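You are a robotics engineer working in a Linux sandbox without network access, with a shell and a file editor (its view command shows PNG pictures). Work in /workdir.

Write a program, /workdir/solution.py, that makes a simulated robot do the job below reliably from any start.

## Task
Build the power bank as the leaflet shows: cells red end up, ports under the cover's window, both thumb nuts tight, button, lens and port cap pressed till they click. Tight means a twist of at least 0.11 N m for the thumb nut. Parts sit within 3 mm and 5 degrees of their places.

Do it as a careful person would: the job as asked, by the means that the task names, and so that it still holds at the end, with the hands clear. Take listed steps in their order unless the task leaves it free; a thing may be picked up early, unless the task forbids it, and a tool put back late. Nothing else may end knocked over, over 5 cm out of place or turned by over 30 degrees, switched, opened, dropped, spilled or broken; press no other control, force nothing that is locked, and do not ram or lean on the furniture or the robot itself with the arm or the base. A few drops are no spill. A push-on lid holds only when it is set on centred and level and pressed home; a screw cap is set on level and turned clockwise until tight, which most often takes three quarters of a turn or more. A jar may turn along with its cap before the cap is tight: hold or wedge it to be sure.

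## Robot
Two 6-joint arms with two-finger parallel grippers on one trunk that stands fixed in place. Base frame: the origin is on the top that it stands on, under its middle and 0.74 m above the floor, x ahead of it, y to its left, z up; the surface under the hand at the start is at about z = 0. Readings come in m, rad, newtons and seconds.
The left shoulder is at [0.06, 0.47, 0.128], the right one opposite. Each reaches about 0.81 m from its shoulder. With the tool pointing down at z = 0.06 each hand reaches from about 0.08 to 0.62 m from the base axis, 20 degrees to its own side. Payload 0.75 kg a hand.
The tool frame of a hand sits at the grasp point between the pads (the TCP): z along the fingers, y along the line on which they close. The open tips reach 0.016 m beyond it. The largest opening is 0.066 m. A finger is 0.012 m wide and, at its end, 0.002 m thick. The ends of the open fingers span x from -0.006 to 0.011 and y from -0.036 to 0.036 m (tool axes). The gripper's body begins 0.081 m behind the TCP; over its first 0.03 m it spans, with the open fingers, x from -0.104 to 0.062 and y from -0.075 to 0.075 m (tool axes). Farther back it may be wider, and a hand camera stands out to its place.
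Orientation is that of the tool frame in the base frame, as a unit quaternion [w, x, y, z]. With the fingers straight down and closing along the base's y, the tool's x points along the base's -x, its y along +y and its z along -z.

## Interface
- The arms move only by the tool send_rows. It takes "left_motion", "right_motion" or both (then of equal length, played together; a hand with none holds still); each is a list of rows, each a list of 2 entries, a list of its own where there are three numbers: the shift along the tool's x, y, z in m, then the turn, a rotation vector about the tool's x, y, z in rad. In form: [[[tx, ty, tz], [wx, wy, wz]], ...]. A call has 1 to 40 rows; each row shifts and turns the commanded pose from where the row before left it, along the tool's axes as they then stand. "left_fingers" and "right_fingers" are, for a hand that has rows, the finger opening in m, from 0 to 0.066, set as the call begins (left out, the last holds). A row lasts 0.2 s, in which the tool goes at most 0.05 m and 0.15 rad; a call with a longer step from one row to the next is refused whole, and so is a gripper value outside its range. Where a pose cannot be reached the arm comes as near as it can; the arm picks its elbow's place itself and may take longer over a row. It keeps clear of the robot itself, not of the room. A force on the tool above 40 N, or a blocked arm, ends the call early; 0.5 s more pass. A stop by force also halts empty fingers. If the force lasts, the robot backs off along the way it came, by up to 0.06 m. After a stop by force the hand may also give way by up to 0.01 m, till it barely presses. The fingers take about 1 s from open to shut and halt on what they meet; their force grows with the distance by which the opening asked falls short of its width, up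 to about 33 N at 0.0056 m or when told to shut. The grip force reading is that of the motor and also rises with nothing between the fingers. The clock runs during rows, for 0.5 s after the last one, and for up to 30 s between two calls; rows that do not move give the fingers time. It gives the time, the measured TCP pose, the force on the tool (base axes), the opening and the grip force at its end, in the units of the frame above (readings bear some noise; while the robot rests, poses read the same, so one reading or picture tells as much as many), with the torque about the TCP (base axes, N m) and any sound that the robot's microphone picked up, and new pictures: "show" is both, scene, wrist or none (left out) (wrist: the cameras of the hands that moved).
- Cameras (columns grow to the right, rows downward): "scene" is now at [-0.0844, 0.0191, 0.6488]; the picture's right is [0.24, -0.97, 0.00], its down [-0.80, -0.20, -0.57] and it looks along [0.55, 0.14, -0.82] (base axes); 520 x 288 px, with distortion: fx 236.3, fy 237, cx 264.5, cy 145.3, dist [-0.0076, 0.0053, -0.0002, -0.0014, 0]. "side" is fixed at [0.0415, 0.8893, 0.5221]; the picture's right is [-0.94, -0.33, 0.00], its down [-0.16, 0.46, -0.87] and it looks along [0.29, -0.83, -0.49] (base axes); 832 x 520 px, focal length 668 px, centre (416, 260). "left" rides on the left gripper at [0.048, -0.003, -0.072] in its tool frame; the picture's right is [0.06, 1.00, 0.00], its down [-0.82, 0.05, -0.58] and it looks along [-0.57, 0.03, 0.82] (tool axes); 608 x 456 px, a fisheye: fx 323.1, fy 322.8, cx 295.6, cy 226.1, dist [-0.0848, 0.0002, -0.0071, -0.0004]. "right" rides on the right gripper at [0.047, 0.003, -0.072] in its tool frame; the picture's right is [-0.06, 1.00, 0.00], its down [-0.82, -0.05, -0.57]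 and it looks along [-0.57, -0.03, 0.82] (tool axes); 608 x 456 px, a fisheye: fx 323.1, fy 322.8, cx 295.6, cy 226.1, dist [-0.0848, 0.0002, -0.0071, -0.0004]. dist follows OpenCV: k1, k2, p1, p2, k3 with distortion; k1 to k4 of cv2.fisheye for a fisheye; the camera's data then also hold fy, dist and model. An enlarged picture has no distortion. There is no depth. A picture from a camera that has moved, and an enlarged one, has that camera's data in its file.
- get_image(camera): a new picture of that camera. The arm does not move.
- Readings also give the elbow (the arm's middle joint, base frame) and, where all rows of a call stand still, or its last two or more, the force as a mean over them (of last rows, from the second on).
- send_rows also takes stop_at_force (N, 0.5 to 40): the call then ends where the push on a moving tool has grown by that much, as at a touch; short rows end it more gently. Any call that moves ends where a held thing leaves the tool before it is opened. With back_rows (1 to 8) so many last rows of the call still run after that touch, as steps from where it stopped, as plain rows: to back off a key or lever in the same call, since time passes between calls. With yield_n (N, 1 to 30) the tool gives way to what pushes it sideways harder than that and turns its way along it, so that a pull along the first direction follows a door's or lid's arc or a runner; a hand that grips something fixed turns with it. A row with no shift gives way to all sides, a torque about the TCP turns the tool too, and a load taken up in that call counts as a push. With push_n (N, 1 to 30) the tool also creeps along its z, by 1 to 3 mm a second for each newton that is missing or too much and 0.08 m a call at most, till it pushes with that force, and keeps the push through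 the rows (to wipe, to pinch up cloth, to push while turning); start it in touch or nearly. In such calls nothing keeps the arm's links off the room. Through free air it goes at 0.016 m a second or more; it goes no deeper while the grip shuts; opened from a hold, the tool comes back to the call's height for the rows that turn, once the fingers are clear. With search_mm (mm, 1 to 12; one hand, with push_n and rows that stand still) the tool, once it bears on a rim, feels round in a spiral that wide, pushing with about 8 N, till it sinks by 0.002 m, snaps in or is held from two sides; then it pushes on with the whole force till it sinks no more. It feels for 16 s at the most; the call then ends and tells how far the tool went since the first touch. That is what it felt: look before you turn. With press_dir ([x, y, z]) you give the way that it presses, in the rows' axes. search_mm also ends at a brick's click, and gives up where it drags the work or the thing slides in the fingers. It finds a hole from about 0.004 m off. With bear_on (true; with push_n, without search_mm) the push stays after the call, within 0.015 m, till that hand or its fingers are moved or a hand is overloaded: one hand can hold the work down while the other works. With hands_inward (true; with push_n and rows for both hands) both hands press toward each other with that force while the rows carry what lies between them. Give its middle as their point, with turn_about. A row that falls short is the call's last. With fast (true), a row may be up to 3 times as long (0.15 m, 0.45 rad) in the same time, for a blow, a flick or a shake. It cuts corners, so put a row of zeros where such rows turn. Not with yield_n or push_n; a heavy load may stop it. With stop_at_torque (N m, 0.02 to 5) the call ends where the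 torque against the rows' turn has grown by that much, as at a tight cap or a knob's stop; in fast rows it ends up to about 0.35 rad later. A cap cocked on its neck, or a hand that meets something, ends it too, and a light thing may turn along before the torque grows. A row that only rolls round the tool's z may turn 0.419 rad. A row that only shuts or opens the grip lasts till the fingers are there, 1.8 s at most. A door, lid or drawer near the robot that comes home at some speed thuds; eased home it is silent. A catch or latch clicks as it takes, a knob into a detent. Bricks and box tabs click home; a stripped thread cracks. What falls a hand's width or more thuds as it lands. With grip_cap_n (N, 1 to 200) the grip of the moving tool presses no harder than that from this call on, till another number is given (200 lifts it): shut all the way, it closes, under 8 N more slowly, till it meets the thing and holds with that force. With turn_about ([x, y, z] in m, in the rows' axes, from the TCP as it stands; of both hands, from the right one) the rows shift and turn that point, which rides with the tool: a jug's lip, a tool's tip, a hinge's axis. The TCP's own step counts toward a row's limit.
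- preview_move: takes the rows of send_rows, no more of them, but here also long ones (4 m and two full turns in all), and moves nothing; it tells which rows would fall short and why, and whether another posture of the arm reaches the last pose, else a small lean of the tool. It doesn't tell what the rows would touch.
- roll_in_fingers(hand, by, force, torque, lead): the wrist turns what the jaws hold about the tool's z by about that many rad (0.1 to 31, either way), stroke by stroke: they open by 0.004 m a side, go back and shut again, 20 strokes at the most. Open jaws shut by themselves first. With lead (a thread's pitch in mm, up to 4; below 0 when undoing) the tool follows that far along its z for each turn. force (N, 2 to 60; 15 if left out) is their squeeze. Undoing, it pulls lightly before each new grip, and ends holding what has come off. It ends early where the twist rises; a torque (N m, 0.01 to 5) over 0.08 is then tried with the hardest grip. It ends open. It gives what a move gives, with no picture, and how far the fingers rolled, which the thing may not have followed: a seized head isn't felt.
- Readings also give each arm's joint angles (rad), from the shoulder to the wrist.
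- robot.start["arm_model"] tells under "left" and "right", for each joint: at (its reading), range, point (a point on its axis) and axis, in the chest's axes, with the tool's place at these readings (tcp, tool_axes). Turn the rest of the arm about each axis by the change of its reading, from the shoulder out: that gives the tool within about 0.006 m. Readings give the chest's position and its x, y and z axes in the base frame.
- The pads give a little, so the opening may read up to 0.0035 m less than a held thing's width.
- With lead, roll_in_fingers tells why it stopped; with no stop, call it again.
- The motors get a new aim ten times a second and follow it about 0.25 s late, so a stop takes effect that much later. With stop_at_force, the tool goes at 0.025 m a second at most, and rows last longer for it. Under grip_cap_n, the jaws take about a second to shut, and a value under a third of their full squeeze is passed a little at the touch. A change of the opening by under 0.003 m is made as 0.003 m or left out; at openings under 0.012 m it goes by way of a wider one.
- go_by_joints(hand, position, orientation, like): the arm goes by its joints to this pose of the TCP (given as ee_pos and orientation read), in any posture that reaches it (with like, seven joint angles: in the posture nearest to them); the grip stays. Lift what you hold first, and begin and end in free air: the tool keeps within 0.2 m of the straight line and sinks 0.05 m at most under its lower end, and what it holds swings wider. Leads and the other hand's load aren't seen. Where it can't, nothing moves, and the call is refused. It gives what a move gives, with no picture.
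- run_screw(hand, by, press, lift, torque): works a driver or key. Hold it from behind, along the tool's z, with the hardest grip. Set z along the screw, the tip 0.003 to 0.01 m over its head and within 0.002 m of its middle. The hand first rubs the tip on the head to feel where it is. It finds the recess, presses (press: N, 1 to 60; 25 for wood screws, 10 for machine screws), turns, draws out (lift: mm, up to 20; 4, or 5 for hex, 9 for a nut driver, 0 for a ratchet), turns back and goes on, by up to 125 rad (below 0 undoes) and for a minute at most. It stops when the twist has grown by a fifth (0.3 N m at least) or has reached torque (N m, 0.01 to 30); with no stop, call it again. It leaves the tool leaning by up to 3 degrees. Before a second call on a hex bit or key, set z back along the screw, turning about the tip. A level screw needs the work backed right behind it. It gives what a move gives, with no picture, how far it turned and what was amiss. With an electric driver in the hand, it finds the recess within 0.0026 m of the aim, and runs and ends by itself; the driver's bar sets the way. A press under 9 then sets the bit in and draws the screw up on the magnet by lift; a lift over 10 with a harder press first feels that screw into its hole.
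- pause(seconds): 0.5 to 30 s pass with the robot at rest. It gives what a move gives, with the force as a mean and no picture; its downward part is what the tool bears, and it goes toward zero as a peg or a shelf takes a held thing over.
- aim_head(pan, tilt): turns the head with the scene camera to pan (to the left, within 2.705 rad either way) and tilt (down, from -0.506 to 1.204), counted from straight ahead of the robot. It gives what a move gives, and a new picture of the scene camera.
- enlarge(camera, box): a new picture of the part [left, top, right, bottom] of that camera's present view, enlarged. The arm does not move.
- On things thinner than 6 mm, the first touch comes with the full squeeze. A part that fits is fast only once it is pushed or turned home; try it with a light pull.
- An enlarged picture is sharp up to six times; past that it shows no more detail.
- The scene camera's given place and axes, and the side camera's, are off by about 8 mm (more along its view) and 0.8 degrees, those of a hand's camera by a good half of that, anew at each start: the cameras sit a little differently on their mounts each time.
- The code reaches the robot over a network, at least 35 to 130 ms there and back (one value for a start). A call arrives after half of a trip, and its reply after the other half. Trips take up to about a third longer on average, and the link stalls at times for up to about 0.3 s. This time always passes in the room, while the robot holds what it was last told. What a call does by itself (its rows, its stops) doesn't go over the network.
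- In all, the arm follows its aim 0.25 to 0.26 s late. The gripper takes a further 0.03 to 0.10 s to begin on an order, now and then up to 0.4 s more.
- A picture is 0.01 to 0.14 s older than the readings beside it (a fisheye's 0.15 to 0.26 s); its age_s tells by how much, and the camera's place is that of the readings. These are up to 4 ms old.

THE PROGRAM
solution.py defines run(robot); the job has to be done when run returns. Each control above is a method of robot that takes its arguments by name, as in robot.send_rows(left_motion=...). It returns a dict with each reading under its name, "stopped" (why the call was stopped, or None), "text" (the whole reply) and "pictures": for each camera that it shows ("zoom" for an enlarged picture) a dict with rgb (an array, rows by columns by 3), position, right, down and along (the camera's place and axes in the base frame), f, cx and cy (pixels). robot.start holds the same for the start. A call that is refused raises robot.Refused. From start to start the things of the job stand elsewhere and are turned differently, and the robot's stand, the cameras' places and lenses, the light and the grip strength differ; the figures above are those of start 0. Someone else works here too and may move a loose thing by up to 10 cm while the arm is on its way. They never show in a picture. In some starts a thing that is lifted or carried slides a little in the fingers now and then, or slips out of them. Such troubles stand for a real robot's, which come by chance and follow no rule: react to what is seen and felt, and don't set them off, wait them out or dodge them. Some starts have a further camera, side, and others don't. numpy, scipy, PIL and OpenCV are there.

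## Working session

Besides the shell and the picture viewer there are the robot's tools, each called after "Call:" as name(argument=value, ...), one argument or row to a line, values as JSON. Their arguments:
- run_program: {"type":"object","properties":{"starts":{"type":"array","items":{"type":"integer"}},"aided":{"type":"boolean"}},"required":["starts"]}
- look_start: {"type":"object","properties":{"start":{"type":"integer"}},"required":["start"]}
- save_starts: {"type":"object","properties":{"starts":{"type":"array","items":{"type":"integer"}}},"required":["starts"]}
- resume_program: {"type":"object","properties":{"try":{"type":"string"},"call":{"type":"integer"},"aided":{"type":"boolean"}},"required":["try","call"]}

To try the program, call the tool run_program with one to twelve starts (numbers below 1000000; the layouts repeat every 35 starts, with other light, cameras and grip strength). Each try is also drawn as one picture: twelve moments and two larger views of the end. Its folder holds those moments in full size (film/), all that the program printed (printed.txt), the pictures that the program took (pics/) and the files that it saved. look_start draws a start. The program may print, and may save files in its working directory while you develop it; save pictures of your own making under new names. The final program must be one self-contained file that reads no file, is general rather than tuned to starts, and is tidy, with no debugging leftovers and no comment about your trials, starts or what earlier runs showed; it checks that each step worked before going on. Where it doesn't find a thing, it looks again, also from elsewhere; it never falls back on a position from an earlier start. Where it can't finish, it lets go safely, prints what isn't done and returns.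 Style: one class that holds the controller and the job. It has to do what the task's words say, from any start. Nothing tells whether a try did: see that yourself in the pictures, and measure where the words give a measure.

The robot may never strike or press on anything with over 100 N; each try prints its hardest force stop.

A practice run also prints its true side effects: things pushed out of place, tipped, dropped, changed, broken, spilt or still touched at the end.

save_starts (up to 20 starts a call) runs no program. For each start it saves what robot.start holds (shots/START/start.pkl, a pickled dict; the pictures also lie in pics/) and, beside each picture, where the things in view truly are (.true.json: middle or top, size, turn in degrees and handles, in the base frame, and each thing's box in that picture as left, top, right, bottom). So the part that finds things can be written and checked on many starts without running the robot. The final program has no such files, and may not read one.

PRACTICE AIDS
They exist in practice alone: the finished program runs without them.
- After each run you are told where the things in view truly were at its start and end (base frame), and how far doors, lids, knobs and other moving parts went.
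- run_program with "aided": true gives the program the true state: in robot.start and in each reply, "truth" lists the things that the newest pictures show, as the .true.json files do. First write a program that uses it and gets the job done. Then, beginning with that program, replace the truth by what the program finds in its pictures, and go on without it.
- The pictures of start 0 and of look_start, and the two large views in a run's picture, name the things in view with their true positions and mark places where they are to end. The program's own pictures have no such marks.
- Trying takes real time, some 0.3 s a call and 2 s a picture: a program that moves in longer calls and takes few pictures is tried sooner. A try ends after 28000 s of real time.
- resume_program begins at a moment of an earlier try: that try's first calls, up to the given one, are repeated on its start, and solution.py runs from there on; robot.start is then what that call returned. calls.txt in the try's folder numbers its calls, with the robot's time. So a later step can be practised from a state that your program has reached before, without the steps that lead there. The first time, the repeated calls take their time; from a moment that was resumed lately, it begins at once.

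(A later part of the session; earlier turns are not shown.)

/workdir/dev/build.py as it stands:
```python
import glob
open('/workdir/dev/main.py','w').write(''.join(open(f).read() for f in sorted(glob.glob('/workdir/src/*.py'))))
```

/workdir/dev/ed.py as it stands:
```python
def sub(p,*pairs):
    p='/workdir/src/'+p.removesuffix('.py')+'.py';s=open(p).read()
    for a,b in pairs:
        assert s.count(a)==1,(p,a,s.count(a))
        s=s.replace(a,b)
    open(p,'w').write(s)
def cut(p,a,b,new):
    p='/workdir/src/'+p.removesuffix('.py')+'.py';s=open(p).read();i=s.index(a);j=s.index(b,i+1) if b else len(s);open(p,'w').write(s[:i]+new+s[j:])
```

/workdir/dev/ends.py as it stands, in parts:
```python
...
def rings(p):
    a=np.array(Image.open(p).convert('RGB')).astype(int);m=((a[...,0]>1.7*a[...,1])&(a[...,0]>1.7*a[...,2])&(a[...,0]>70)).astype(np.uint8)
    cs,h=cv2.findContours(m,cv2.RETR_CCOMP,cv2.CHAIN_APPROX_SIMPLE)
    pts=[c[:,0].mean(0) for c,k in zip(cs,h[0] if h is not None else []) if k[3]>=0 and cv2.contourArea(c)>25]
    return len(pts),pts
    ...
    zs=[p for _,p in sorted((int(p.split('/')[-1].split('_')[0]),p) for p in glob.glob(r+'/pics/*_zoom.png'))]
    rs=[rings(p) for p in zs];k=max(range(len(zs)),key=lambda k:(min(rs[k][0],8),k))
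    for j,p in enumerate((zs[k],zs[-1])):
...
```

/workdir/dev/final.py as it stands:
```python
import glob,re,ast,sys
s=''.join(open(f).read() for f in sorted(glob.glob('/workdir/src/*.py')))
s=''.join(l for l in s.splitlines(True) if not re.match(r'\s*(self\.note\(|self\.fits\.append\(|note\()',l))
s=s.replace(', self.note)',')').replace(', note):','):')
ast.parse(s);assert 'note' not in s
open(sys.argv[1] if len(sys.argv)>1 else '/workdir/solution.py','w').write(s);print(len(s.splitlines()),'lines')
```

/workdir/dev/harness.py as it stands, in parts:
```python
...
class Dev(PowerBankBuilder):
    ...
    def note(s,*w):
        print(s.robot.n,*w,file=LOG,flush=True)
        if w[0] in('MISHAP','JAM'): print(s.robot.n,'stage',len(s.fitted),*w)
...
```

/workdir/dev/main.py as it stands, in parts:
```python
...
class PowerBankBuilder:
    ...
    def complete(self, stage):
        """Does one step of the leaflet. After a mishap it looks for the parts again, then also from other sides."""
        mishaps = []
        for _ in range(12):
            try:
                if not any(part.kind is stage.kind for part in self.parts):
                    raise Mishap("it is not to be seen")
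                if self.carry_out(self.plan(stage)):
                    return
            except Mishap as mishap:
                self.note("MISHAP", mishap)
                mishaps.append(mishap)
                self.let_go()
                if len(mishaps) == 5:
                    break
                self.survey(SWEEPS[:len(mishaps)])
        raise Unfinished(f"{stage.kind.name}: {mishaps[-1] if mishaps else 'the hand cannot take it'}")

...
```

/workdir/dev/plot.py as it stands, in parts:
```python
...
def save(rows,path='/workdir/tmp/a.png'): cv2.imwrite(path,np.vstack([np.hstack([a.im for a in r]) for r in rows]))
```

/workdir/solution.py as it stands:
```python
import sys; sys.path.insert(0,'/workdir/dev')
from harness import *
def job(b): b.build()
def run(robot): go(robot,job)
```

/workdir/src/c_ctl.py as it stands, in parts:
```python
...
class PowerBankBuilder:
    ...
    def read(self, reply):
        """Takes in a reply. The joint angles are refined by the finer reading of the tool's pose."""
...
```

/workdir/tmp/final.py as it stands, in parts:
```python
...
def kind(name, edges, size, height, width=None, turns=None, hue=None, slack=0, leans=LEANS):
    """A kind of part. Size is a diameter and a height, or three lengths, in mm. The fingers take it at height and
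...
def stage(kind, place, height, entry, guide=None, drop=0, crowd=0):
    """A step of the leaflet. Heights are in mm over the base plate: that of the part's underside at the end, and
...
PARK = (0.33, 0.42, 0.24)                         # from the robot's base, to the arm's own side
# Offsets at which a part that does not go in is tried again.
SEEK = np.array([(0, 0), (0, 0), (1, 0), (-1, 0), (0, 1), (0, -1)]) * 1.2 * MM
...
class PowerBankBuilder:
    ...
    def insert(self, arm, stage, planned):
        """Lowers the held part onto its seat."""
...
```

View /workdir/tmp/a.jpg

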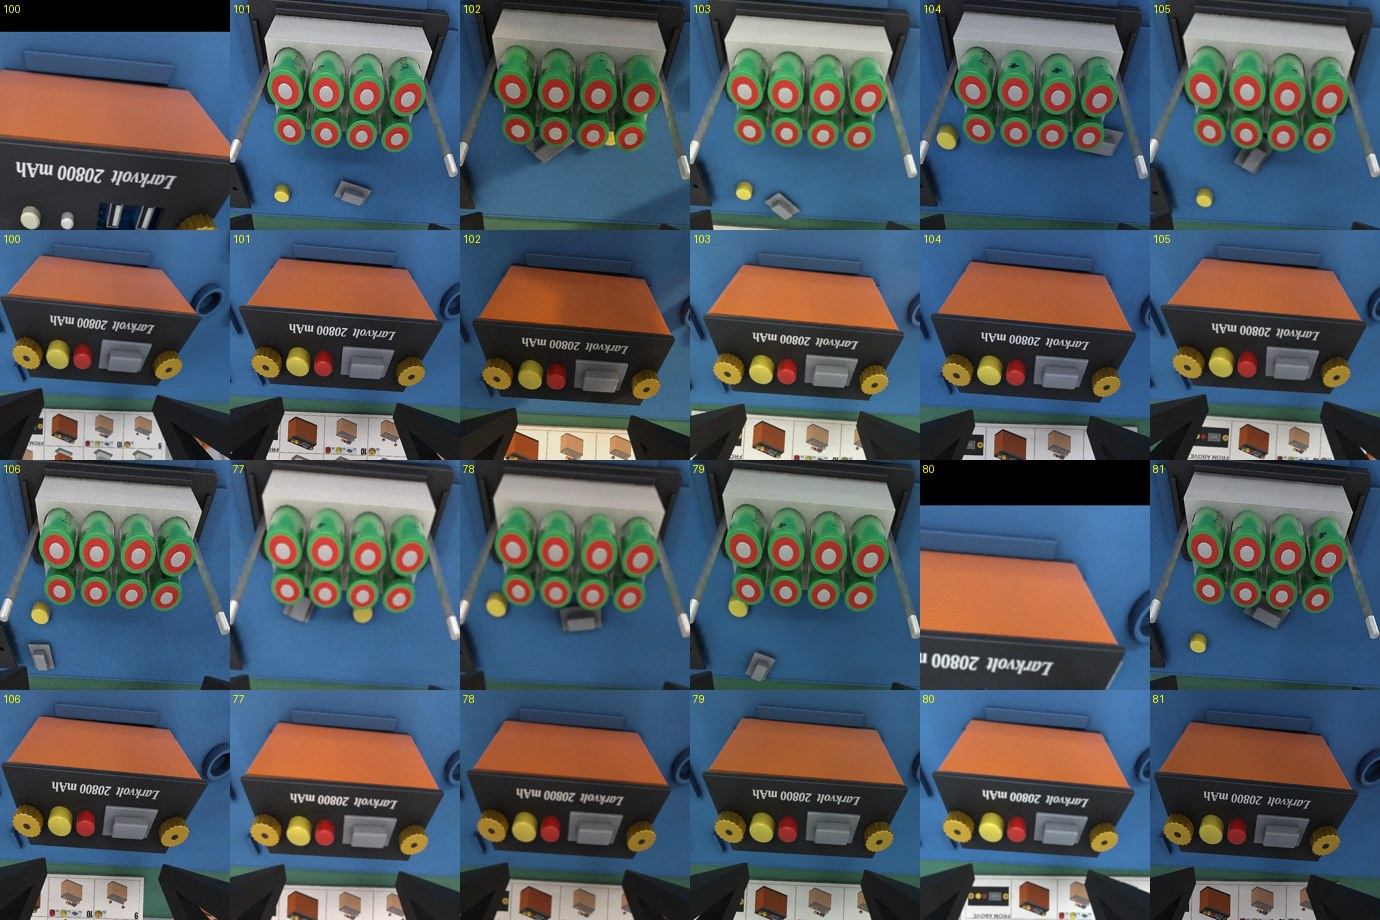

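```bash
cd /workdir; sed -i 's/(a\[...,0\]>70))/(a[...,0]>70)\&(a[...,1]<1.35*a[...,2]+8))/; s/^    rs=\[rings(p) for p in zs\];k=max(range(len(zs)),/    rs=[rings(p) for p in zs];k=max(range(int(.6*len(zs))),/' dev/ends.py; python3 dev/ends.py 053; python3 - <<'E'
import sys;sys.path.insert(0,'dev')
from ed import *
sub('f_hand',('''                self.note("MISHAP", mishap)
''','''                self.note("MISHAP", mishap)
                print(f"{stage.kind.name}: {mishap}")
'''))
sub('c_ctl',('# Offsets at which a part that does not go in is tried again.','# Offsets at which a part is lowered again if it does not go in.'))
from PIL import Image
im=Image.open('tmp/a.jpg');o=Image.new('RGB',(460,230));o.paste(im.crop((0,0,230,230)),(0,0));o.paste(im.crop((920,460,1150,690)),(230,0));o.save('tmp/b.jpg')
E
python3 dev/build.py; python3 dev/final.py; python3 dev/lint.py solution.py | cut -c1-100; cp solution.py dev/final_054.py; sed -n '/# ---- the job/,$p' solution.py
```

```text
053_start100 8; 053_start101 8; 053_start102 8; 053_start103 8; 053_start104 8; 053_start105 8; 053_start106 8; 053_start77 8; 053_start78 8; 053_start79 8; 053_start80 8; 053_start81 8; 1746 lines
unused method __init__
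unused global run
Counter({120: 9})
['shifted', 'inverse', 'turn_of', 'yaw_of', 'tilt_of', 'between', 'carried', 'conceal', 'given_pose'
[]
    # ---- the job

    def carry_out(self, plan):
        """Makes one planned move and tells whether it fitted the part."""
        arm, part, stage = plan.arm, plan.part, plan.stage
        level = tilt_of(part.pose) < LEVEL
        self.pick(plan)
        if stage is None:
            self.set_down(arm, plan.end)
            if not level:
                self.parts = [other for other in self.parts if other is not part]
                self.parts += filter(None, [self.examine(part.kind, part.pose)])
            return False
        clicks = self.clicks
        self.insert(arm, stage, shifted(plan.end, z=-stage.drop))
        self.release(arm)
        if not self.secure(part, stage, clicks):
            return False
        self.parts = [other for other in self.parts if other is not part]
        self.fitted.append(part)
        return True

    def let_go(self):
        """Puts back what a hand still holds, and lifts the hand clear."""
        for arm in self.arms:
            for _ in range(2):
                if arm.held is not None:
                    with suppress(Mishap):
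                        self.set_down(arm, self.refuge(arm))
            if arm.plan:
                arm.held = None
                self.fingers(arm, arm.plan.grip.width + 2 * GAPE)
                self.lift(arm, 0.03)
                arm.plan = None

    def complete(self, stage):
        """Does one step of the leaflet. After a mishap it looks for the parts again, then also from other sides."""
        mishaps = []
        for _ in range(12):
            try:
                if not any(part.kind is stage.kind for part in self.parts):
                    raise Mishap("it is not to be seen")
                if self.carry_out(self.plan(stage)):
                    return
            except Mishap as mishap:
                print(f"{stage.kind.name}: {mishap}")
                mishaps.append(mishap)
                self.let_go()
                if len(mishaps) == 5:
                    break
                self.survey(SWEEPS[:len(mishaps)])
        raise Unfinished(f"{stage.kind.name}: {mishaps[-1] if mishaps else 'the hand cannot take it'}")

    def prepare(self):
        """Finds the mat, calibrates the arms on it and finds the parts."""
        for pan, tilt in ((0.25, 0.96), (0.5, 0.9), (0.0, 0.9)):
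            self.read(self.robot.aim_head(pan=pan, tilt=tilt))
            if self.find_mat():
                break
            for arm in self.arms:
                self.park(arm)
        else:
            raise Unfinished("the kit's mat is not to be seen")
        for arm in self.arms[::-1]:
            self.calibrate(arm)
        self.survey(SWEEPS[:1])
        if any(self.missing(stage.kind) for stage in STAGES):
            self.survey(SWEEPS)

    def build(self):
        """Does the whole job, or as much of it as it can, and takes the hands clear."""
        try:
            self.prepare()
            for stage in STAGES:
                self.complete(stage)
            print("The power bank is built.")
        except (Unfinished, Mishap, self.robot.Refused) as trouble:
            print(f"Stopped: {trouble}. Not fitted:", ", ".join(stage.kind.name for stage in STAGES[len(self.fitted):]))
            self.let_go()
        for arm in self.arms:
            self.park(arm)


def run(robot):
    PowerBankBuilder(robot).build()
```

View /workdir/tmp/b.jpg

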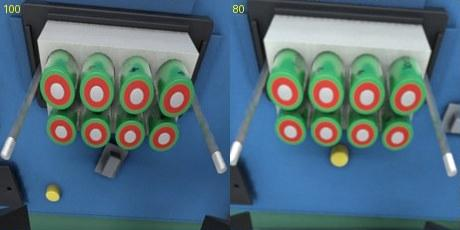

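Call:
run_program(
  starts=[82,118,84,120,121,122,88,89,90,91,92,93],
)

```text
start 82: the program ran to its end; ended at 1896 s after 1170 calls; force stops 0; side effects: none; picture: runs/054_start82/film.png
truly, at the start (base frame, m): cell cage middle [0.418, 0.22, 0.028], turned -90.0 degrees; cell middle [0.222, 0.4, 0.041], turned -124.0 degrees; cell middle [0.248, 0.34, 0.041], turned -90.0 degrees; cell middle [0.248, 0.29, 0.041], turned -90.0 degrees; cell middle [0.248, 0.24, 0.041], turned -90.0 degrees; cell middle [0.3, 0.39, 0.041], turned -90.0 degrees; cell middle [0.3, 0.34, 0.041], turned -90.0 degrees; cell middle [0.3, 0.29, 0.041], turned -90.0 degrees; cell middle [0.3, 0.24, 0.041], turned -90.0 degrees; contact plate middle [0.251, -0.04, 0.022], turned -90.0 degrees; spacer middle [0.208, -0.201, 0.006], turned 111.0 degrees; spacer middle [0.201, -0.134, 0.006], turned 88.0 degrees; charger board middle [0.331, -0.04, 0.026], turned -90.0 degrees; orange case middle [0.413, 0.355, 0.054], turned -90.0 degrees; top cover middle [0.418, -0.04, 0.026], turned -90.0 degrees; thumb nut middle [0.334, -0.202, 0.009], turned 179.0 degrees
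truly, at the end (base frame, m): cell cage middle [0.308, 0.119, 0.036], turned -91.0 degrees; cell middle [0.297, 0.151, 0.048], turned 118.0 degrees; cell middle [0.319, 0.151, 0.048], turned -119.0 degrees; cell middle [0.297, 0.087, 0.048], turned -65.0 degrees; cell middle [0.319, 0.13, 0.048], turned -130.0 degrees; cell middle [0.319, 0.087, 0.048], turned 165.0 degrees; cell middle [0.298, 0.109, 0.048], turned -115.0 degrees; cell middle [0.297, 0.13, 0.048], turned -101.0 degrees; cell middle [0.319, 0.109, 0.048], turned -148.0 degrees; contact plate middle [0.308, 0.12, 0.083], turned -91.0 degrees; charger board middle [0.309, 0.12, 0.103], turned -91.0 degrees; orange case middle [0.308, 0.12, 0.062], turned -91.0 degrees; top cover middle [0.308, 0.119, 0.113], turned -91.0 degrees; thumb nut middle [0.307, 0.067, 0.119], turned -48.0 degrees; thumb nut middle [0.309, 0.171, 0.119], turned 24.0 degrees; button cap middle [0.308, 0.107, 0.119], turned -86.0 degrees
cell: it slipped out of the fingers
lens: it is no longer where it was seen
The power bank is built.

start 118: the program ran to its end; ended at 1857 s after 1105 calls; force stops 0; side effects: none; picture: runs/054_start118/film.png
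truly, at the start (base frame, m): cell cage middle [0.454, 0.426, 0.028], turned -121.0 degrees; cell middle [0.252, 0.573, 0.009], turned 0.0 degrees; cell middle [0.248, 0.44, 0.041], turned -90.0 degrees; cell middle [0.248, 0.39, 0.041], turned -90.0 degrees; cell middle [0.248, 0.34, 0.041], turned -90.0 degrees; cell middle [0.3, 0.49, 0.041], turned -90.0 degrees; cell middle [0.3, 0.44, 0.041], turned -90.0 degrees; cell middle [0.282, 0.377, 0.041], turned 167.0 degrees; cell middle [0.293, 0.305, 0.041], turned 20.0 degrees; contact plate middle [0.251, 0.06, 0.022], turned -90.0 degrees; spacer middle [0.281, -0.017, 0.014], turned -27.0 degrees; spacer middle [0.201, -0.009, 0.006], turned 90.0 degrees; charger board middle [0.331, 0.06, 0.026], turned -90.0 degrees; orange case middle [0.362, 0.444, 0.054], turned 90.0 degrees; top cover middle [0.418, 0.06, 0.026], turned -90.0 degrees; thumb nut middle [0.316, -0.082, 0.015], turned 61.0 degrees
truly, at the end (base frame, m): cell cage middle [0.308, 0.219, 0.036], turned -91.0 degrees; cell middle [0.298, 0.251, 0.048], turned -169.0 degrees; cell middle [0.319, 0.251, 0.048], turned -147.0 degrees; cell middle [0.318, 0.209, 0.048], turned -166.0 degrees; cell middle [0.318, 0.23, 0.048], turned -147.0 degrees; cell middle [0.297, 0.188, 0.048], turned -126.0 degrees; cell middle [0.297, 0.209, 0.048], turned -124.0 degrees; cell middle [0.318, 0.188, 0.048], turned 70.0 degrees; cell middle [0.297, 0.23, 0.048], turned 24.0 degrees; contact plate middle [0.308, 0.22, 0.083], turned -91.0 degrees; spacer middle [0.308, 0.272, 0.091], turned -59.0 degrees; spacer middle [0.307, 0.168, 0.091], turned -98.0 degrees; charger board middle [0.308, 0.22, 0.103], turned -90.0 degrees; orange case middle [0.308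, 0.22, 0.062], turned 89.0 degrees; top cover middle [0.308, 0.219, 0.113], turned -91.0 degrees; thumb nut middle [0.309, 0.272, 0.119], turned 19.0 degrees
The power bank is built.

start 84: the program ran to its end; ended at 1595 s after 963 calls; force stops 0; side effects: none; picture: runs/054_start84/film.png
truly, at the start (base frame, m): cell cage middle [0.437, 0.278, 0.028], turned -37.0 degrees; cell middle [0.248, 0.44, 0.041], turned -90.0 degrees; cell middle [0.248, 0.39, 0.041], turned -90.0 degrees; cell middle [0.248, 0.34, 0.041], turned -90.0 degrees; cell middle [0.248, 0.29, 0.041], turned -90.0 degrees; cell middle [0.279, 0.429, 0.041], turned 105.0 degrees; cell middle [0.3, 0.39, 0.041], turned -90.0 degrees; cell middle [0.3, 0.34, 0.041], turned -90.0 degrees; cell middle [0.339, 0.292, 0.041], turned 95.0 degrees; contact plate middle [0.251, 0.01, 0.022], turned -90.0 degrees; spacer middle [0.254, -0.117, 0.014], turned 166.0 degrees; spacer middle [0.293, -0.165, 0.006], turned 103.0 degrees; charger board middle [0.331, 0.01, 0.026], turned -90.0 degrees; orange case middle [0.413, 0.405, 0.054], turned -90.0 degrees; top cover middle [0.418, 0.01, 0.026], turned -90.0 degrees; thumb nut middle [0.213, -0.086, 0.015], turned -157.0 degrees
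truly, at the end (base frame, m): cell cage middle [0.308, 0.169, 0.036], turned 90.0 degrees; cell middle [0.319, 0.201, 0.048], turned -142.0 degrees; cell middle [0.319, 0.179, 0.048], turned -165.0 degrees; cell middle [0.297, 0.159, 0.048], turned -96.0 degrees; cell middle [0.319, 0.137, 0.048], turned -169.0 degrees; cell middle [0.298, 0.137, 0.048], turned 95.0 degrees; cell middle [0.298, 0.201, 0.048], turned -18.0 degrees; cell middle [0.298, 0.18, 0.048], turned -115.0 degrees; cell middle [0.319, 0.158, 0.048], turned 35.0 degrees; contact plate middle [0.308, 0.169, 0.083], turned -90.0 degrees; spacer middle [0.308, 0.221, 0.091], turned -27.0 degrees; spacer middle [0.308, 0.117, 0.091], turned 6.0 degrees; charger board middle [0.308, 0.169, 0.103], turned -90.0 degrees; orange case middle [0.308, 0.169, 0.062], turned -90.0 degrees; top cover middle [0.308, 0.168, 0.113], turned -90.0 degrees; thumb nut middle [0.308, 0.221, 0.119], turned 88.0 degrees
The power bank is built.

start 120: the program ran to its end; ended at 1561 s after 976 calls; force stops 0; side effects: none; picture: runs/054_start120/film.png
truly, at the start (base frame, m): cell cage middle [0.418, 0.27, 0.028], turned -90.0 degrees; cell middle [0.234, 0.466, 0.041], turned 139.0 degrees; cell middle [0.248, 0.39, 0.041], turned -90.0 degrees; cell middle [0.248, 0.34, 0.041], turned -90.0 degrees; cell middle [0.248, 0.29, 0.041], turned -90.0 degrees; cell middle [0.279, 0.45, 0.041], turned -11.0 degrees; cell middle [0.3, 0.39, 0.041], turned -90.0 degrees; cell middle [0.3, 0.34, 0.041], turned -90.0 degrees; cell middle [0.303, 0.264, 0.041], turned -20.0 degrees; contact plate middle [0.251, 0.01, 0.022], turned -90.0 degrees; spacer middle [0.322, -0.125, 0.014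], turned 106.0 degrees; spacer middle [0.239, -0.137, 0.014], turned 13.0 degrees; charger board middle [0.331, 0.01, 0.026], turned -90.0 degrees; orange case middle [0.413, 0.405, 0.054], turned -90.0 degrees; top cover middle [0.418, 0.01, 0.026], turned -90.0 degrees; thumb nut middle [0.274, -0.103, 0.015], turned 134.0 degrees
truly, at the end (base frame, m): cell cage middle [0.308, 0.169, 0.036], turned -91.0 degrees; cell middle [0.298, 0.201, 0.048], turned -148.0 degrees; cell middle [0.319, 0.2, 0.048], turned -128.0 degrees; cell middle [0.296, 0.138, 0.048], turned -87.0 degrees; cell middle [0.298, 0.18, 0.048], turned -63.0 degrees; cell middle [0.317, 0.137, 0.048], turned -125.0 degrees; cell middle [0.319, 0.18, 0.048], turned -158.0 degrees; cell middle [0.318, 0.158, 0.048], turned -151.0 degrees; cell middle [0.297, 0.159, 0.048], turned -29.0 degrees; contact plate middle [0.308, 0.169, 0.083], turned -91.0 degrees; spacer middle [0.309, 0.221, 0.091], turned -96.0 degrees; spacer middle [0.307, 0.117, 0.091], turned 15.0 degrees; charger board middle [0.308, 0.169, 0.103], turned -91.0 degrees; orange case middle [0.308, 0.169, 0.062], turned -91.0 degrees; top cover middle [0.308, 0.169, 0.113], turned -91.0 degrees; thumb nut middle [0.309, 0.221, 0.119], turned 97.0 degrees
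The power bank is built.

start 121: the program ran to its end; ended at 1728 s after 1075 calls; force stops 0; side effects: none; picture: runs/054_start121/film.png
truly, at the start (base frame, m): cell cage middle [0.418, 0.22, 0.028], turned -90.0 degrees; cell middle [0.248, 0.39, 0.041], turned -90.0 degrees; cell middle [0.248, 0.34, 0.041], turned -90.0 degrees; cell middle [0.248, 0.29, 0.041], turned -90.0 degrees; cell middle [0.248, 0.24, 0.041], turned -90.0 degrees; cell middle [0.3, 0.39, 0.041], turned -90.0 degrees; cell middle [0.331, 0.342, 0.041], turned 171.0 degrees; cell middle [0.3, 0.29, 0.041], turned -90.0 degrees; cell middle [0.331, 0.206, 0.041], turned -63.0 degrees; contact plate middle [0.251, -0.04, 0.022], turned -90.0 degrees; spacer middle [0.262, -0.163, 0.014], turned 37.0 degrees; spacer middle [0.2, -0.086, 0.006], turned 147.0 degrees; charger board middle [0.331, -0.04, 0.026], turned -90.0 degrees; orange case middle [0.413, 0.355, 0.054], turned -90.0 degrees; top cover middle [0.418, -0.04, 0.026], turned -90.0 degrees; thumb nut middle [0.318, -0.183, 0.015], turned -35.0 degrees
truly, at the end (base frame, m): cell cage middle [0.307, 0.119, 0.036], turned -91.0 degrees; cell middle [0.319, 0.151, 0.048], turned -122.0 degrees; cell middle [0.296, 0.088, 0.048], turned -87.0 degrees; cell middle [0.297, 0.13, 0.048], turned 3.0 degrees; cell middle [0.318, 0.109, 0.048], turned -123.0 degrees; cell middle [0.297, 0.109, 0.048], turned -125.0 degrees; cell middle [0.318, 0.13, 0.048], turned 100.0 degrees; cell middle [0.317, 0.088, 0.048], turned -175.0 degrees; cell middle [0.297, 0.151, 0.048], turned 85.0 degrees; contact plate middle [0.308, 0.119, 0.083], turned -91.0 degrees; spacer middle [0.308, 0.171, 0.091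], turned 110.0 degrees; spacer middle [0.307, 0.067, 0.091], turned -171.0 degrees; charger board middle [0.307, 0.119, 0.103], turned -91.0 degrees; orange case middle [0.308, 0.12, 0.062], turned -91.0 degrees; top cover middle [0.308, 0.119, 0.113], turned -91.0 degrees; thumb nut middle [0.307, 0.068, 0.119], turned -38.0 degrees
The power bank is built.

start 122: the program ran to its end; ended at 1846 s after 1094 calls; force stops 0; side effects: none; picture: runs/054_start122/film.png
truly, at the start (base frame, m): cell cage middle [0.407, 0.242, 0.028], turned -49.0 degrees; cell middle [0.186, 0.521, 0.009], turned 33.0 degrees; cell middle [0.264, 0.407, 0.041], turned -146.0 degrees; cell middle [0.248, 0.34, 0.041], turned -90.0 degrees; cell middle [0.248, 0.29, 0.041], turned -90.0 degrees; cell middle [0.334, 0.453, 0.041], turned -154.0 degrees; cell middle [0.3, 0.39, 0.041], turned -90.0 degrees; cell middle [0.3, 0.34, 0.041], turned -90.0 degrees; cell middle [0.3, 0.29, 0.041], turned -90.0 degrees; contact plate middle [0.251, 0.01, 0.022], turned -90.0 degrees; spacer middle [0.246, -0.119, 0.014], turned -11.0 degrees; spacer middle [0.198, -0.132, 0.006], turned -61.0 degrees; charger board middle [0.331, 0.01, 0.026], turned -90.0 degrees; orange case middle [0.447, 0.405, 0.054], turned -114.0 degrees; top cover middle [0.418, 0.01, 0.026], turned -90.0 degrees; thumb nut middle [0.292, -0.127, 0.015], turned -70.0 degrees
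truly, at the end (base frame, m): cell cage middle [0.308, 0.17, 0.036], turned -91.0 degrees; cell middle [0.298, 0.202, 0.048], turned -158.0 degrees; cell middle [0.318, 0.139, 0.048], turned 115.0 degrees; cell middle [0.319, 0.202, 0.048], turned -118.0 degrees; cell middle [0.297, 0.16, 0.048], turned -104.0 degrees; cell middle [0.319, 0.181, 0.048], turned 101.0 degrees; cell middle [0.318, 0.16, 0.048], turned -169.0 degrees; cell middle [0.297, 0.139, 0.048], turned -86.0 degrees; cell middle [0.298, 0.181, 0.048], turned 3.0 degrees; contact plate middle [0.308, 0.171, 0.083], turned -91.0 degrees; spacer middle [0.309, 0.222, 0.091], turned 172.0 degrees; charger board middle [0.308, 0.17, 0.103], turned -91.0 degrees; orange case middle [0.308, 0.17, 0.062], turned 89.0 degrees; top cover middle [0.308, 0.17, 0.113], turned -91.0 degrees; thumb nut middle [0.309, 0.222, 0.119], turned -132.0 degrees; thumb nut middle [0.307, 0.118, 0.119], turned -75.0 degrees
cage: it slipped out of the fingers
The power bank is built.

start 88: the program ran to its end; ended at 1941 s after 1178 calls; force stops 0; side effects: none; picture: runs/054_start88/film.png
truly, at the start (base frame, m): cell cage middle [0.345, 0.335, 0.028], turned 90.0 degrees; cell middle [0.224, 0.405, 0.041], turned -30.0 degrees; cell middle [0.248, 0.34, 0.041], turned -90.0 degrees; cell middle [0.248, 0.29, 0.041], turned -90.0 degrees; cell middle [0.248, 0.24, 0.041], turned -90.0 degrees; cell middle [0.3, 0.39, 0.041], turned -90.0 degrees; cell middle [0.3, 0.34, 0.041], turned -90.0 degrees; cell middle [0.3, 0.29, 0.041], turned -90.0 degrees; cell middle [0.334, 0.234, 0.041], turned -126.0 degrees; contact plate middle [0.251, -0.04, 0.022], turned -90.0 degrees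; spacer middle [0.257, -0.129, 0.014], turned 48.0 degrees; spacer middle [0.33, -0.179, 0.014], turned -65.0 degrees; charger board middle [0.331, -0.04, 0.026], turned -90.0 degrees; orange case middle [0.413, 0.355, 0.054], turned -90.0 degrees; top cover middle [0.418, -0.04, 0.026], turned -90.0 degrees; thumb nut middle [0.197, -0.082, 0.009], turned 90.0 degrees
truly, at the end (base frame, m): cell cage middle [0.308, 0.119, 0.036], turned -90.0 degrees; cell middle [0.318, 0.109, 0.048], turned -100.0 degrees; cell middle [0.318, 0.151, 0.048], turned -115.0 degrees; cell middle [0.298, 0.109, 0.048], turned -76.0 degrees; cell middle [0.297, 0.13, 0.048], turned 19.0 degrees; cell middle [0.318, 0.087, 0.048], turned 169.0 degrees; cell middle [0.297, 0.087, 0.048], turned -109.0 degrees; cell middle [0.297, 0.151, 0.048], turned 13.0 degrees; cell middle [0.318, 0.129, 0.048], turned -168.0 degrees; contact plate middle [0.308, 0.119, 0.083], turned -90.0 degrees; spacer middle [0.308, 0.171, 0.091], turned -114.0 degrees; spacer middle [0.308, 0.066, 0.091], turned -68.0 degrees; charger board middle [0.308, 0.118, 0.103], turned -90.0 degrees; orange case middle [0.308, 0.119, 0.062], turned -90.0 degrees; top cover middle [0.307, 0.118, 0.113], turned -90.0 degrees; thumb nut middle [0.308, 0.067, 0.119], turned -102.0 degrees
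cage: it slipped out of the fingers
spacer: it is no longer where it was seen
The power bank is built.

start 89: the program ran to its end; ended at 1708 s after 1063 calls; force stops 0; side effects: none; picture: runs/054_start89/film.png
truly, at the start (base frame, m): cell cage middle [0.418, 0.22, 0.028], turned -90.0 degrees; cell middle [0.231, 0.47, 0.009], turned -180.0 degrees; cell middle [0.248, 0.34, 0.041], turned -90.0 degrees; cell middle [0.248, 0.29, 0.041], turned -90.0 degrees; cell middle [0.248, 0.24, 0.041], turned -90.0 degrees; cell middle [0.278, 0.385, 0.041], turned 5.0 degrees; cell middle [0.3, 0.34, 0.041], turned -90.0 degrees; cell middle [0.3, 0.29, 0.041], turned -90.0 degrees; cell middle [0.3, 0.24, 0.041], turned -90.0 degrees; contact plate middle [0.251, -0.04, 0.022], turned -90.0 degrees; spacer middle [0.237, -0.185, 0.014], turned 53.0 degrees; spacer middle [0.274, -0.17, 0.014], turned -28.0 degrees; charger board middle [0.331, -0.04, 0.026], turned -90.0 degrees; orange case middle [0.414, 0.339, 0.054], turned -7.0 degrees; top cover middle [0.418, -0.04, 0.026], turned -90.0 degrees; thumb nut middle [0.295, -0.133, 0.015], turned -49.0 degrees
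truly, at the end (base frame, m): cell cage middle [0.308, 0.119, 0.036], turned -91.0 degrees; cell middle [0.298, 0.151, 0.048], turned -63.0 degrees; cell middle [0.298, 0.109, 0.048], turned -101.0 degrees; cell middle [0.319, 0.108, 0.048], turned -134.0 degrees; cell middle [0.319, 0.13, 0.048], turned -134.0 degrees; cell middle [0.298, 0.13, 0.048], turned 93.0 degrees; cell middle [0.319, 0.151, 0.048], turned -127.0 degrees; cell middle [0.297, 0.087, 0.048], turned -76.0 degrees; cell middle [0.319, 0.087, 0.048], turned -167.0 degrees; contact plate middle [0.309, 0.12, 0.083], turned -91.0 degrees; spacer middle [0.308, 0.067, 0.091], turned 111.0 degrees; spacer middle [0.309, 0.171, 0.091], turned 21.0 degrees; charger board middle [0.309, 0.119, 0.103], turned -91.0 degrees; orange case middle [0.308, 0.12, 0.062], turned -91.0 degrees; top cover middle [0.308, 0.119, 0.113], turned -91.0 degrees; thumb nut middle [0.309, 0.171, 0.119], turned -34.0 degrees
The power bank is built.

start 90: the program ran to its end; ended at 1653 s after 1047 calls; force stops 0; side effects: none; picture: runs/054_start90/film.png
truly, at the start (base frame, m): cell cage middle [0.418, 0.27, 0.028], turned -90.0 degrees; cell middle [0.262, 0.518, 0.009], turned -2.0 degrees; cell middle [0.248, 0.39, 0.041], turned -90.0 degrees; cell middle [0.248, 0.34, 0.041], turned -90.0 degrees; cell middle [0.248, 0.29, 0.041], turned -90.0 degrees; cell middle [0.3, 0.44, 0.041], turned -90.0 degrees; cell middle [0.3, 0.39, 0.041], turned -90.0 degrees; cell middle [0.3, 0.34, 0.041], turned -90.0 degrees; cell middle [0.3, 0.29, 0.041], turned -90.0 degrees; contact plate middle [0.251, 0.01, 0.022], turned -90.0 degrees; spacer middle [0.261, -0.086, 0.014], turned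 120.0 degrees; spacer middle [0.212, -0.075, 0.014], turned -171.0 degrees; charger board middle [0.331, 0.01, 0.026], turned -90.0 degrees; orange case middle [0.413, 0.405, 0.054], turned -90.0 degrees; top cover middle [0.418, 0.01, 0.026], turned -90.0 degrees; thumb nut middle [0.301, -0.112, 0.015], turned 9.0 degrees
truly, at the end (base frame, m): cell cage middle [0.308, 0.169, 0.036], turned -91.0 degrees; cell middle [0.318, 0.137, 0.048], turned 177.0 degrees; cell middle [0.297, 0.138, 0.048], turned -83.0 degrees; cell middle [0.298, 0.18, 0.048], turned -64.0 degrees; cell middle [0.319, 0.159, 0.048], turned -169.0 degrees; cell middle [0.298, 0.159, 0.048], turned -124.0 degrees; cell middle [0.319, 0.18, 0.048], turned -155.0 degrees; cell middle [0.319, 0.201, 0.048], turned -118.0 degrees; contact plate middle [0.308, 0.17, 0.083], turned -91.0 degrees; spacer middle [0.307, 0.117, 0.091], turned 163.0 degrees; spacer middle [0.309, 0.221, 0.091], turned 58.0 degrees; charger board middle [0.308, 0.169, 0.103], turned -91.0 degrees; orange case middle [0.308, 0.169, 0.062], turned -91.0 degrees; top cover middle [0.308, 0.169, 0.113], turned -91.0 degrees; thumb nut middle [0.309, 0.221, 0.119], turned -88.0 degrees; thumb nut middle [0.307, 0.117, 0.119], turned -76.0 degrees
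The power bank is built.

start 91: the program ran to its end; ended at 1684 s after 1034 calls; force stops 0; side effects: none; picture: runs/054_start91/film.png
truly, at the start (base frame, m): cell cage middle [0.408, 0.277, 0.028], turned 111.0 degrees; cell middle [0.213, 0.477, 0.041], turned 72.0 degrees; cell middle [0.248, 0.39, 0.041], turned -90.0 degrees; cell middle [0.248, 0.34, 0.041], turned -90.0 degrees; cell middle [0.248, 0.29, 0.041], turned -90.0 degrees; cell middle [0.27, 0.459, 0.041], turned 44.0 degrees; cell middle [0.3, 0.39, 0.041], turned -90.0 degrees; cell middle [0.3, 0.34, 0.041], turned -90.0 degrees; cell middle [0.3, 0.29, 0.041], turned -90.0 degrees; contact plate middle [0.251, 0.01, 0.022], turned -90.0 degrees; spacer middle [0.264, -0.148, 0.006], turned 61.0 degrees; spacer middle [0.235, -0.148, 0.006], turned 92.0 degrees; charger board middle [0.331, 0.01, 0.026], turned -90.0 degrees; orange case middle [0.413, 0.405, 0.054], turned -90.0 degrees; top cover middle [0.418, 0.01, 0.026], turned -90.0 degrees; thumb nut middle [0.258, -0.108, 0.015], turned 116.0 degrees
truly, at the end (base frame, m): cell cage middle [0.308, 0.17, 0.036], turned 89.0 degrees; cell middle [0.297, 0.201, 0.048], turned -73.0 degrees; cell middle [0.297, 0.138, 0.048], turned -108.0 degrees; cell middle [0.297, 0.159, 0.048], turned -115.0 degrees; cell middle [0.298, 0.18, 0.048], turned 2.0 degrees; cell middle [0.319, 0.18, 0.048], turned -53.0 degrees; cell middle [0.319, 0.159, 0.048], turned -158.0 degrees; cell middle [0.319, 0.201, 0.048], turned -118.0 degrees; cell middle [0.318, 0.137, 0.048], turned -175.0 degrees; contact plate middle [0.308, 0.169, 0.083], turned -91.0 degrees; spacer middle [0.307, 0.117, 0.091], turned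 4.0 degrees; spacer middle [0.309, 0.221, 0.091], turned 38.0 degrees; charger board middle [0.309, 0.169, 0.103], turned -91.0 degrees; orange case middle [0.308, 0.169, 0.062], turned -91.0 degrees; top cover middle [0.308, 0.169, 0.113], turned -91.0 degrees; thumb nut middle [0.309, 0.221, 0.119], turned 32.0 degrees
The power bank is built.

start 92: the program ran to its end; ended at 1703 s after 1032 calls; force stops 0; side effects: none; picture: runs/054_start92/film.png
truly, at the start (base frame, m): cell cage middle [0.449, 0.294, 0.028], turned -173.0 degrees; cell middle [0.248, 0.44, 0.041], turned -90.0 degrees; cell middle [0.248, 0.39, 0.041], turned -90.0 degrees; cell middle [0.248, 0.34, 0.041], turned -90.0 degrees; cell middle [0.248, 0.29, 0.041], turned -90.0 degrees; cell middle [0.3, 0.44, 0.041], turned -90.0 degrees; cell middle [0.3, 0.39, 0.041], turned -90.0 degrees; cell middle [0.3, 0.34, 0.041], turned -90.0 degrees; cell middle [0.292, 0.266, 0.041], turned -139.0 degrees; contact plate middle [0.251, 0.01, 0.022], turned -90.0 degrees; spacer middle [0.221, -0.137, 0.014], turned -70.0 degrees; spacer middle [0.3, -0.15, 0.006], turned 78.0 degrees; charger board middle [0.331, 0.01, 0.026], turned -90.0 degrees; orange case middle [0.413, 0.405, 0.054], turned -90.0 degrees; top cover middle [0.418, 0.01, 0.026], turned -90.0 degrees; thumb nut middle [0.331, -0.149, 0.009], turned 180.0 degrees
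truly, at the end (base frame, m): cell cage middle [0.309, 0.169, 0.036], turned -90.0 degrees; cell middle [0.32, 0.158, 0.048], turned -169.0 degrees; cell middle [0.32, 0.18, 0.048], turned -155.0 degrees; cell middle [0.298, 0.138, 0.048], turned -79.0 degrees; cell middle [0.319, 0.137, 0.048], turned -169.0 degrees; cell middle [0.32, 0.201, 0.048], turned 3.0 degrees; cell middle [0.299, 0.159, 0.048], turned -124.0 degrees; cell middle [0.298, 0.18, 0.048], turned -88.0 degrees; cell middle [0.298, 0.2, 0.048], turned -34.0 degrees; contact plate middle [0.309, 0.169, 0.083], turned -90.0 degrees; spacer middle [0.309, 0.221, 0.091], turned 94.0 degrees; spacer middle [0.308, 0.117, 0.091], turned 22.0 degrees; charger board middle [0.308, 0.169, 0.103], turned -90.0 degrees; orange case middle [0.308, 0.169, 0.062], turned -90.0 degrees; top cover middle [0.308, 0.169, 0.113], turned -90.0 degrees; thumb nut middle [0.308, 0.117, 0.119], turned -144.0 degrees
The power bank is built.

start 93: the program ran to its end; ended at 1673 s after 1041 calls; force stops 0; side effects: none; picture: runs/054_start93/film.png
truly, at the start (base frame, m): cell cage middle [0.418, 0.27, 0.028], turned -90.0 degrees; cell middle [0.267, 0.472, 0.041], turned 168.0 degrees; cell middle [0.248, 0.39, 0.041], turned -90.0 degrees; cell middle [0.248, 0.34, 0.041], turned -90.0 degrees; cell middle [0.248, 0.29, 0.041], turned -90.0 degrees; cell middle [0.3, 0.44, 0.041], turned -90.0 degrees; cell middle [0.3, 0.39, 0.041], turned -90.0 degrees; cell middle [0.3, 0.34, 0.041], turned -90.0 degrees; cell middle [0.3, 0.29, 0.041], turned -90.0 degrees; contact plate middle [0.251, 0.01, 0.022], turned -90.0 degrees; spacer middle [0.249, -0.116, 0.014], turned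 4.0 degrees; spacer middle [0.299, -0.153, 0.006], turned 111.0 degrees; charger board middle [0.331, 0.01, 0.026], turned -90.0 degrees; orange case middle [0.427, 0.388, 0.054], turned -17.0 degrees; top cover middle [0.418, 0.01, 0.026], turned -90.0 degrees; thumb nut middle [0.328, -0.117, 0.015], turned 9.0 degrees
truly, at the end (base frame, m): cell cage middle [0.308, 0.169, 0.036], turned -90.0 degrees; cell middle [0.319, 0.159, 0.048], turned 78.0 degrees; cell middle [0.319, 0.2, 0.048], turned -119.0 degrees; cell middle [0.298, 0.137, 0.048], turned -81.0 degrees; cell middle [0.298, 0.201, 0.048], turned 20.0 degrees; cell middle [0.298, 0.159, 0.048], turned -125.0 degrees; cell middle [0.319, 0.137, 0.048], turned 163.0 degrees; cell middle [0.298, 0.18, 0.048], turned -86.0 degrees; cell middle [0.319, 0.18, 0.048], turned -147.0 degrees; contact plate middle [0.309, 0.169, 0.083], turned -90.0 degrees; spacer middle [0.309, 0.221, 0.091], turned 179.0 degrees; spacer middle [0.308, 0.117, 0.091], turned 82.0 degrees; charger board middle [0.308, 0.169, 0.103], turned -90.0 degrees; orange case middle [0.308, 0.169, 0.062], turned -90.0 degrees; top cover middle [0.308, 0.169, 0.113], turned -90.0 degrees; thumb nut middle [0.309, 0.221, 0.119], turned -61.0 degrees
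The power bank is built.
```

```bash
cd /workdir; cmp solution.py dev/final_054.py && cmp solution.py runs/054_start93/solution.py && echo same; python3 dev/ends.py 054; echo; python3 - <<'E'
import glob,re,numpy as np
out=[]
for r in sorted(glob.glob('runs/05[13]_start*')):
    L=open(r+'/log.txt').read().split('\n');res=[]
    for i,l in enumerate(L):
        if 'torque grew' in l and 'stopped:' in l:
            tw=[];j=i+2
            while ' roll ' in L[j]: tw.append(float(re.findall(r'\[([^\]]*)\]',L[j])[2].split(',')[2]));j+=1
            res.append(round(float(np.mean(tw[-3:])),2))
    out.append(res);print(r[-9:],res,end='; ')
E
cut -d' ' -f4- runs/054_start93/calls.txt | sort | uniq -c | sort -rn | head; grep -c . runs/054_start93/calls.txt
```

```text
same
054_start118 10; 054_start120 8; 054_start121 8; 054_start122 9; 054_start82 8; 054_start84 8; 054_start88 8; 054_start89 8; 054_start90 9; 054_start91 9; 054_start92 8; 054_start93 8; 
1_start72 [0.22, 0.17]; 1_start73 [0.25, 0.25]; 1_start74 [0.19, 0.23]; 1_start75 [0.19, 0.18, 0.24]; 1_start76 [0.22, 0.2]; 1_start97 [0.23, 0.23]; 1_start98 [0.22, 0.19]; 1_start99 [0.23, 0.22]; _start100 [0.23, 0.25]; _start101 [0.23, 0.22]; _start102 [0.16, 0.22, 0.22]; _start103 [0.21, 0.22]; _start104 [0.21, 0.24]; _start105 [0.23, 0.22]; _start106 [0.23, 0.22]; 3_start77 [0.09, 0.23, 0.25]; 3_start78 [0.12, 0.23, 0.22]; 3_start79 [0.24, 0.2]; 3_start80 [0.22, 0.2]; 3_start81 [0.23, 0.24];     674 send_rows
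    122 get_image
    119 pause
    105 enlarge
     20 go_by_joints
      1 aim_head
1041
```

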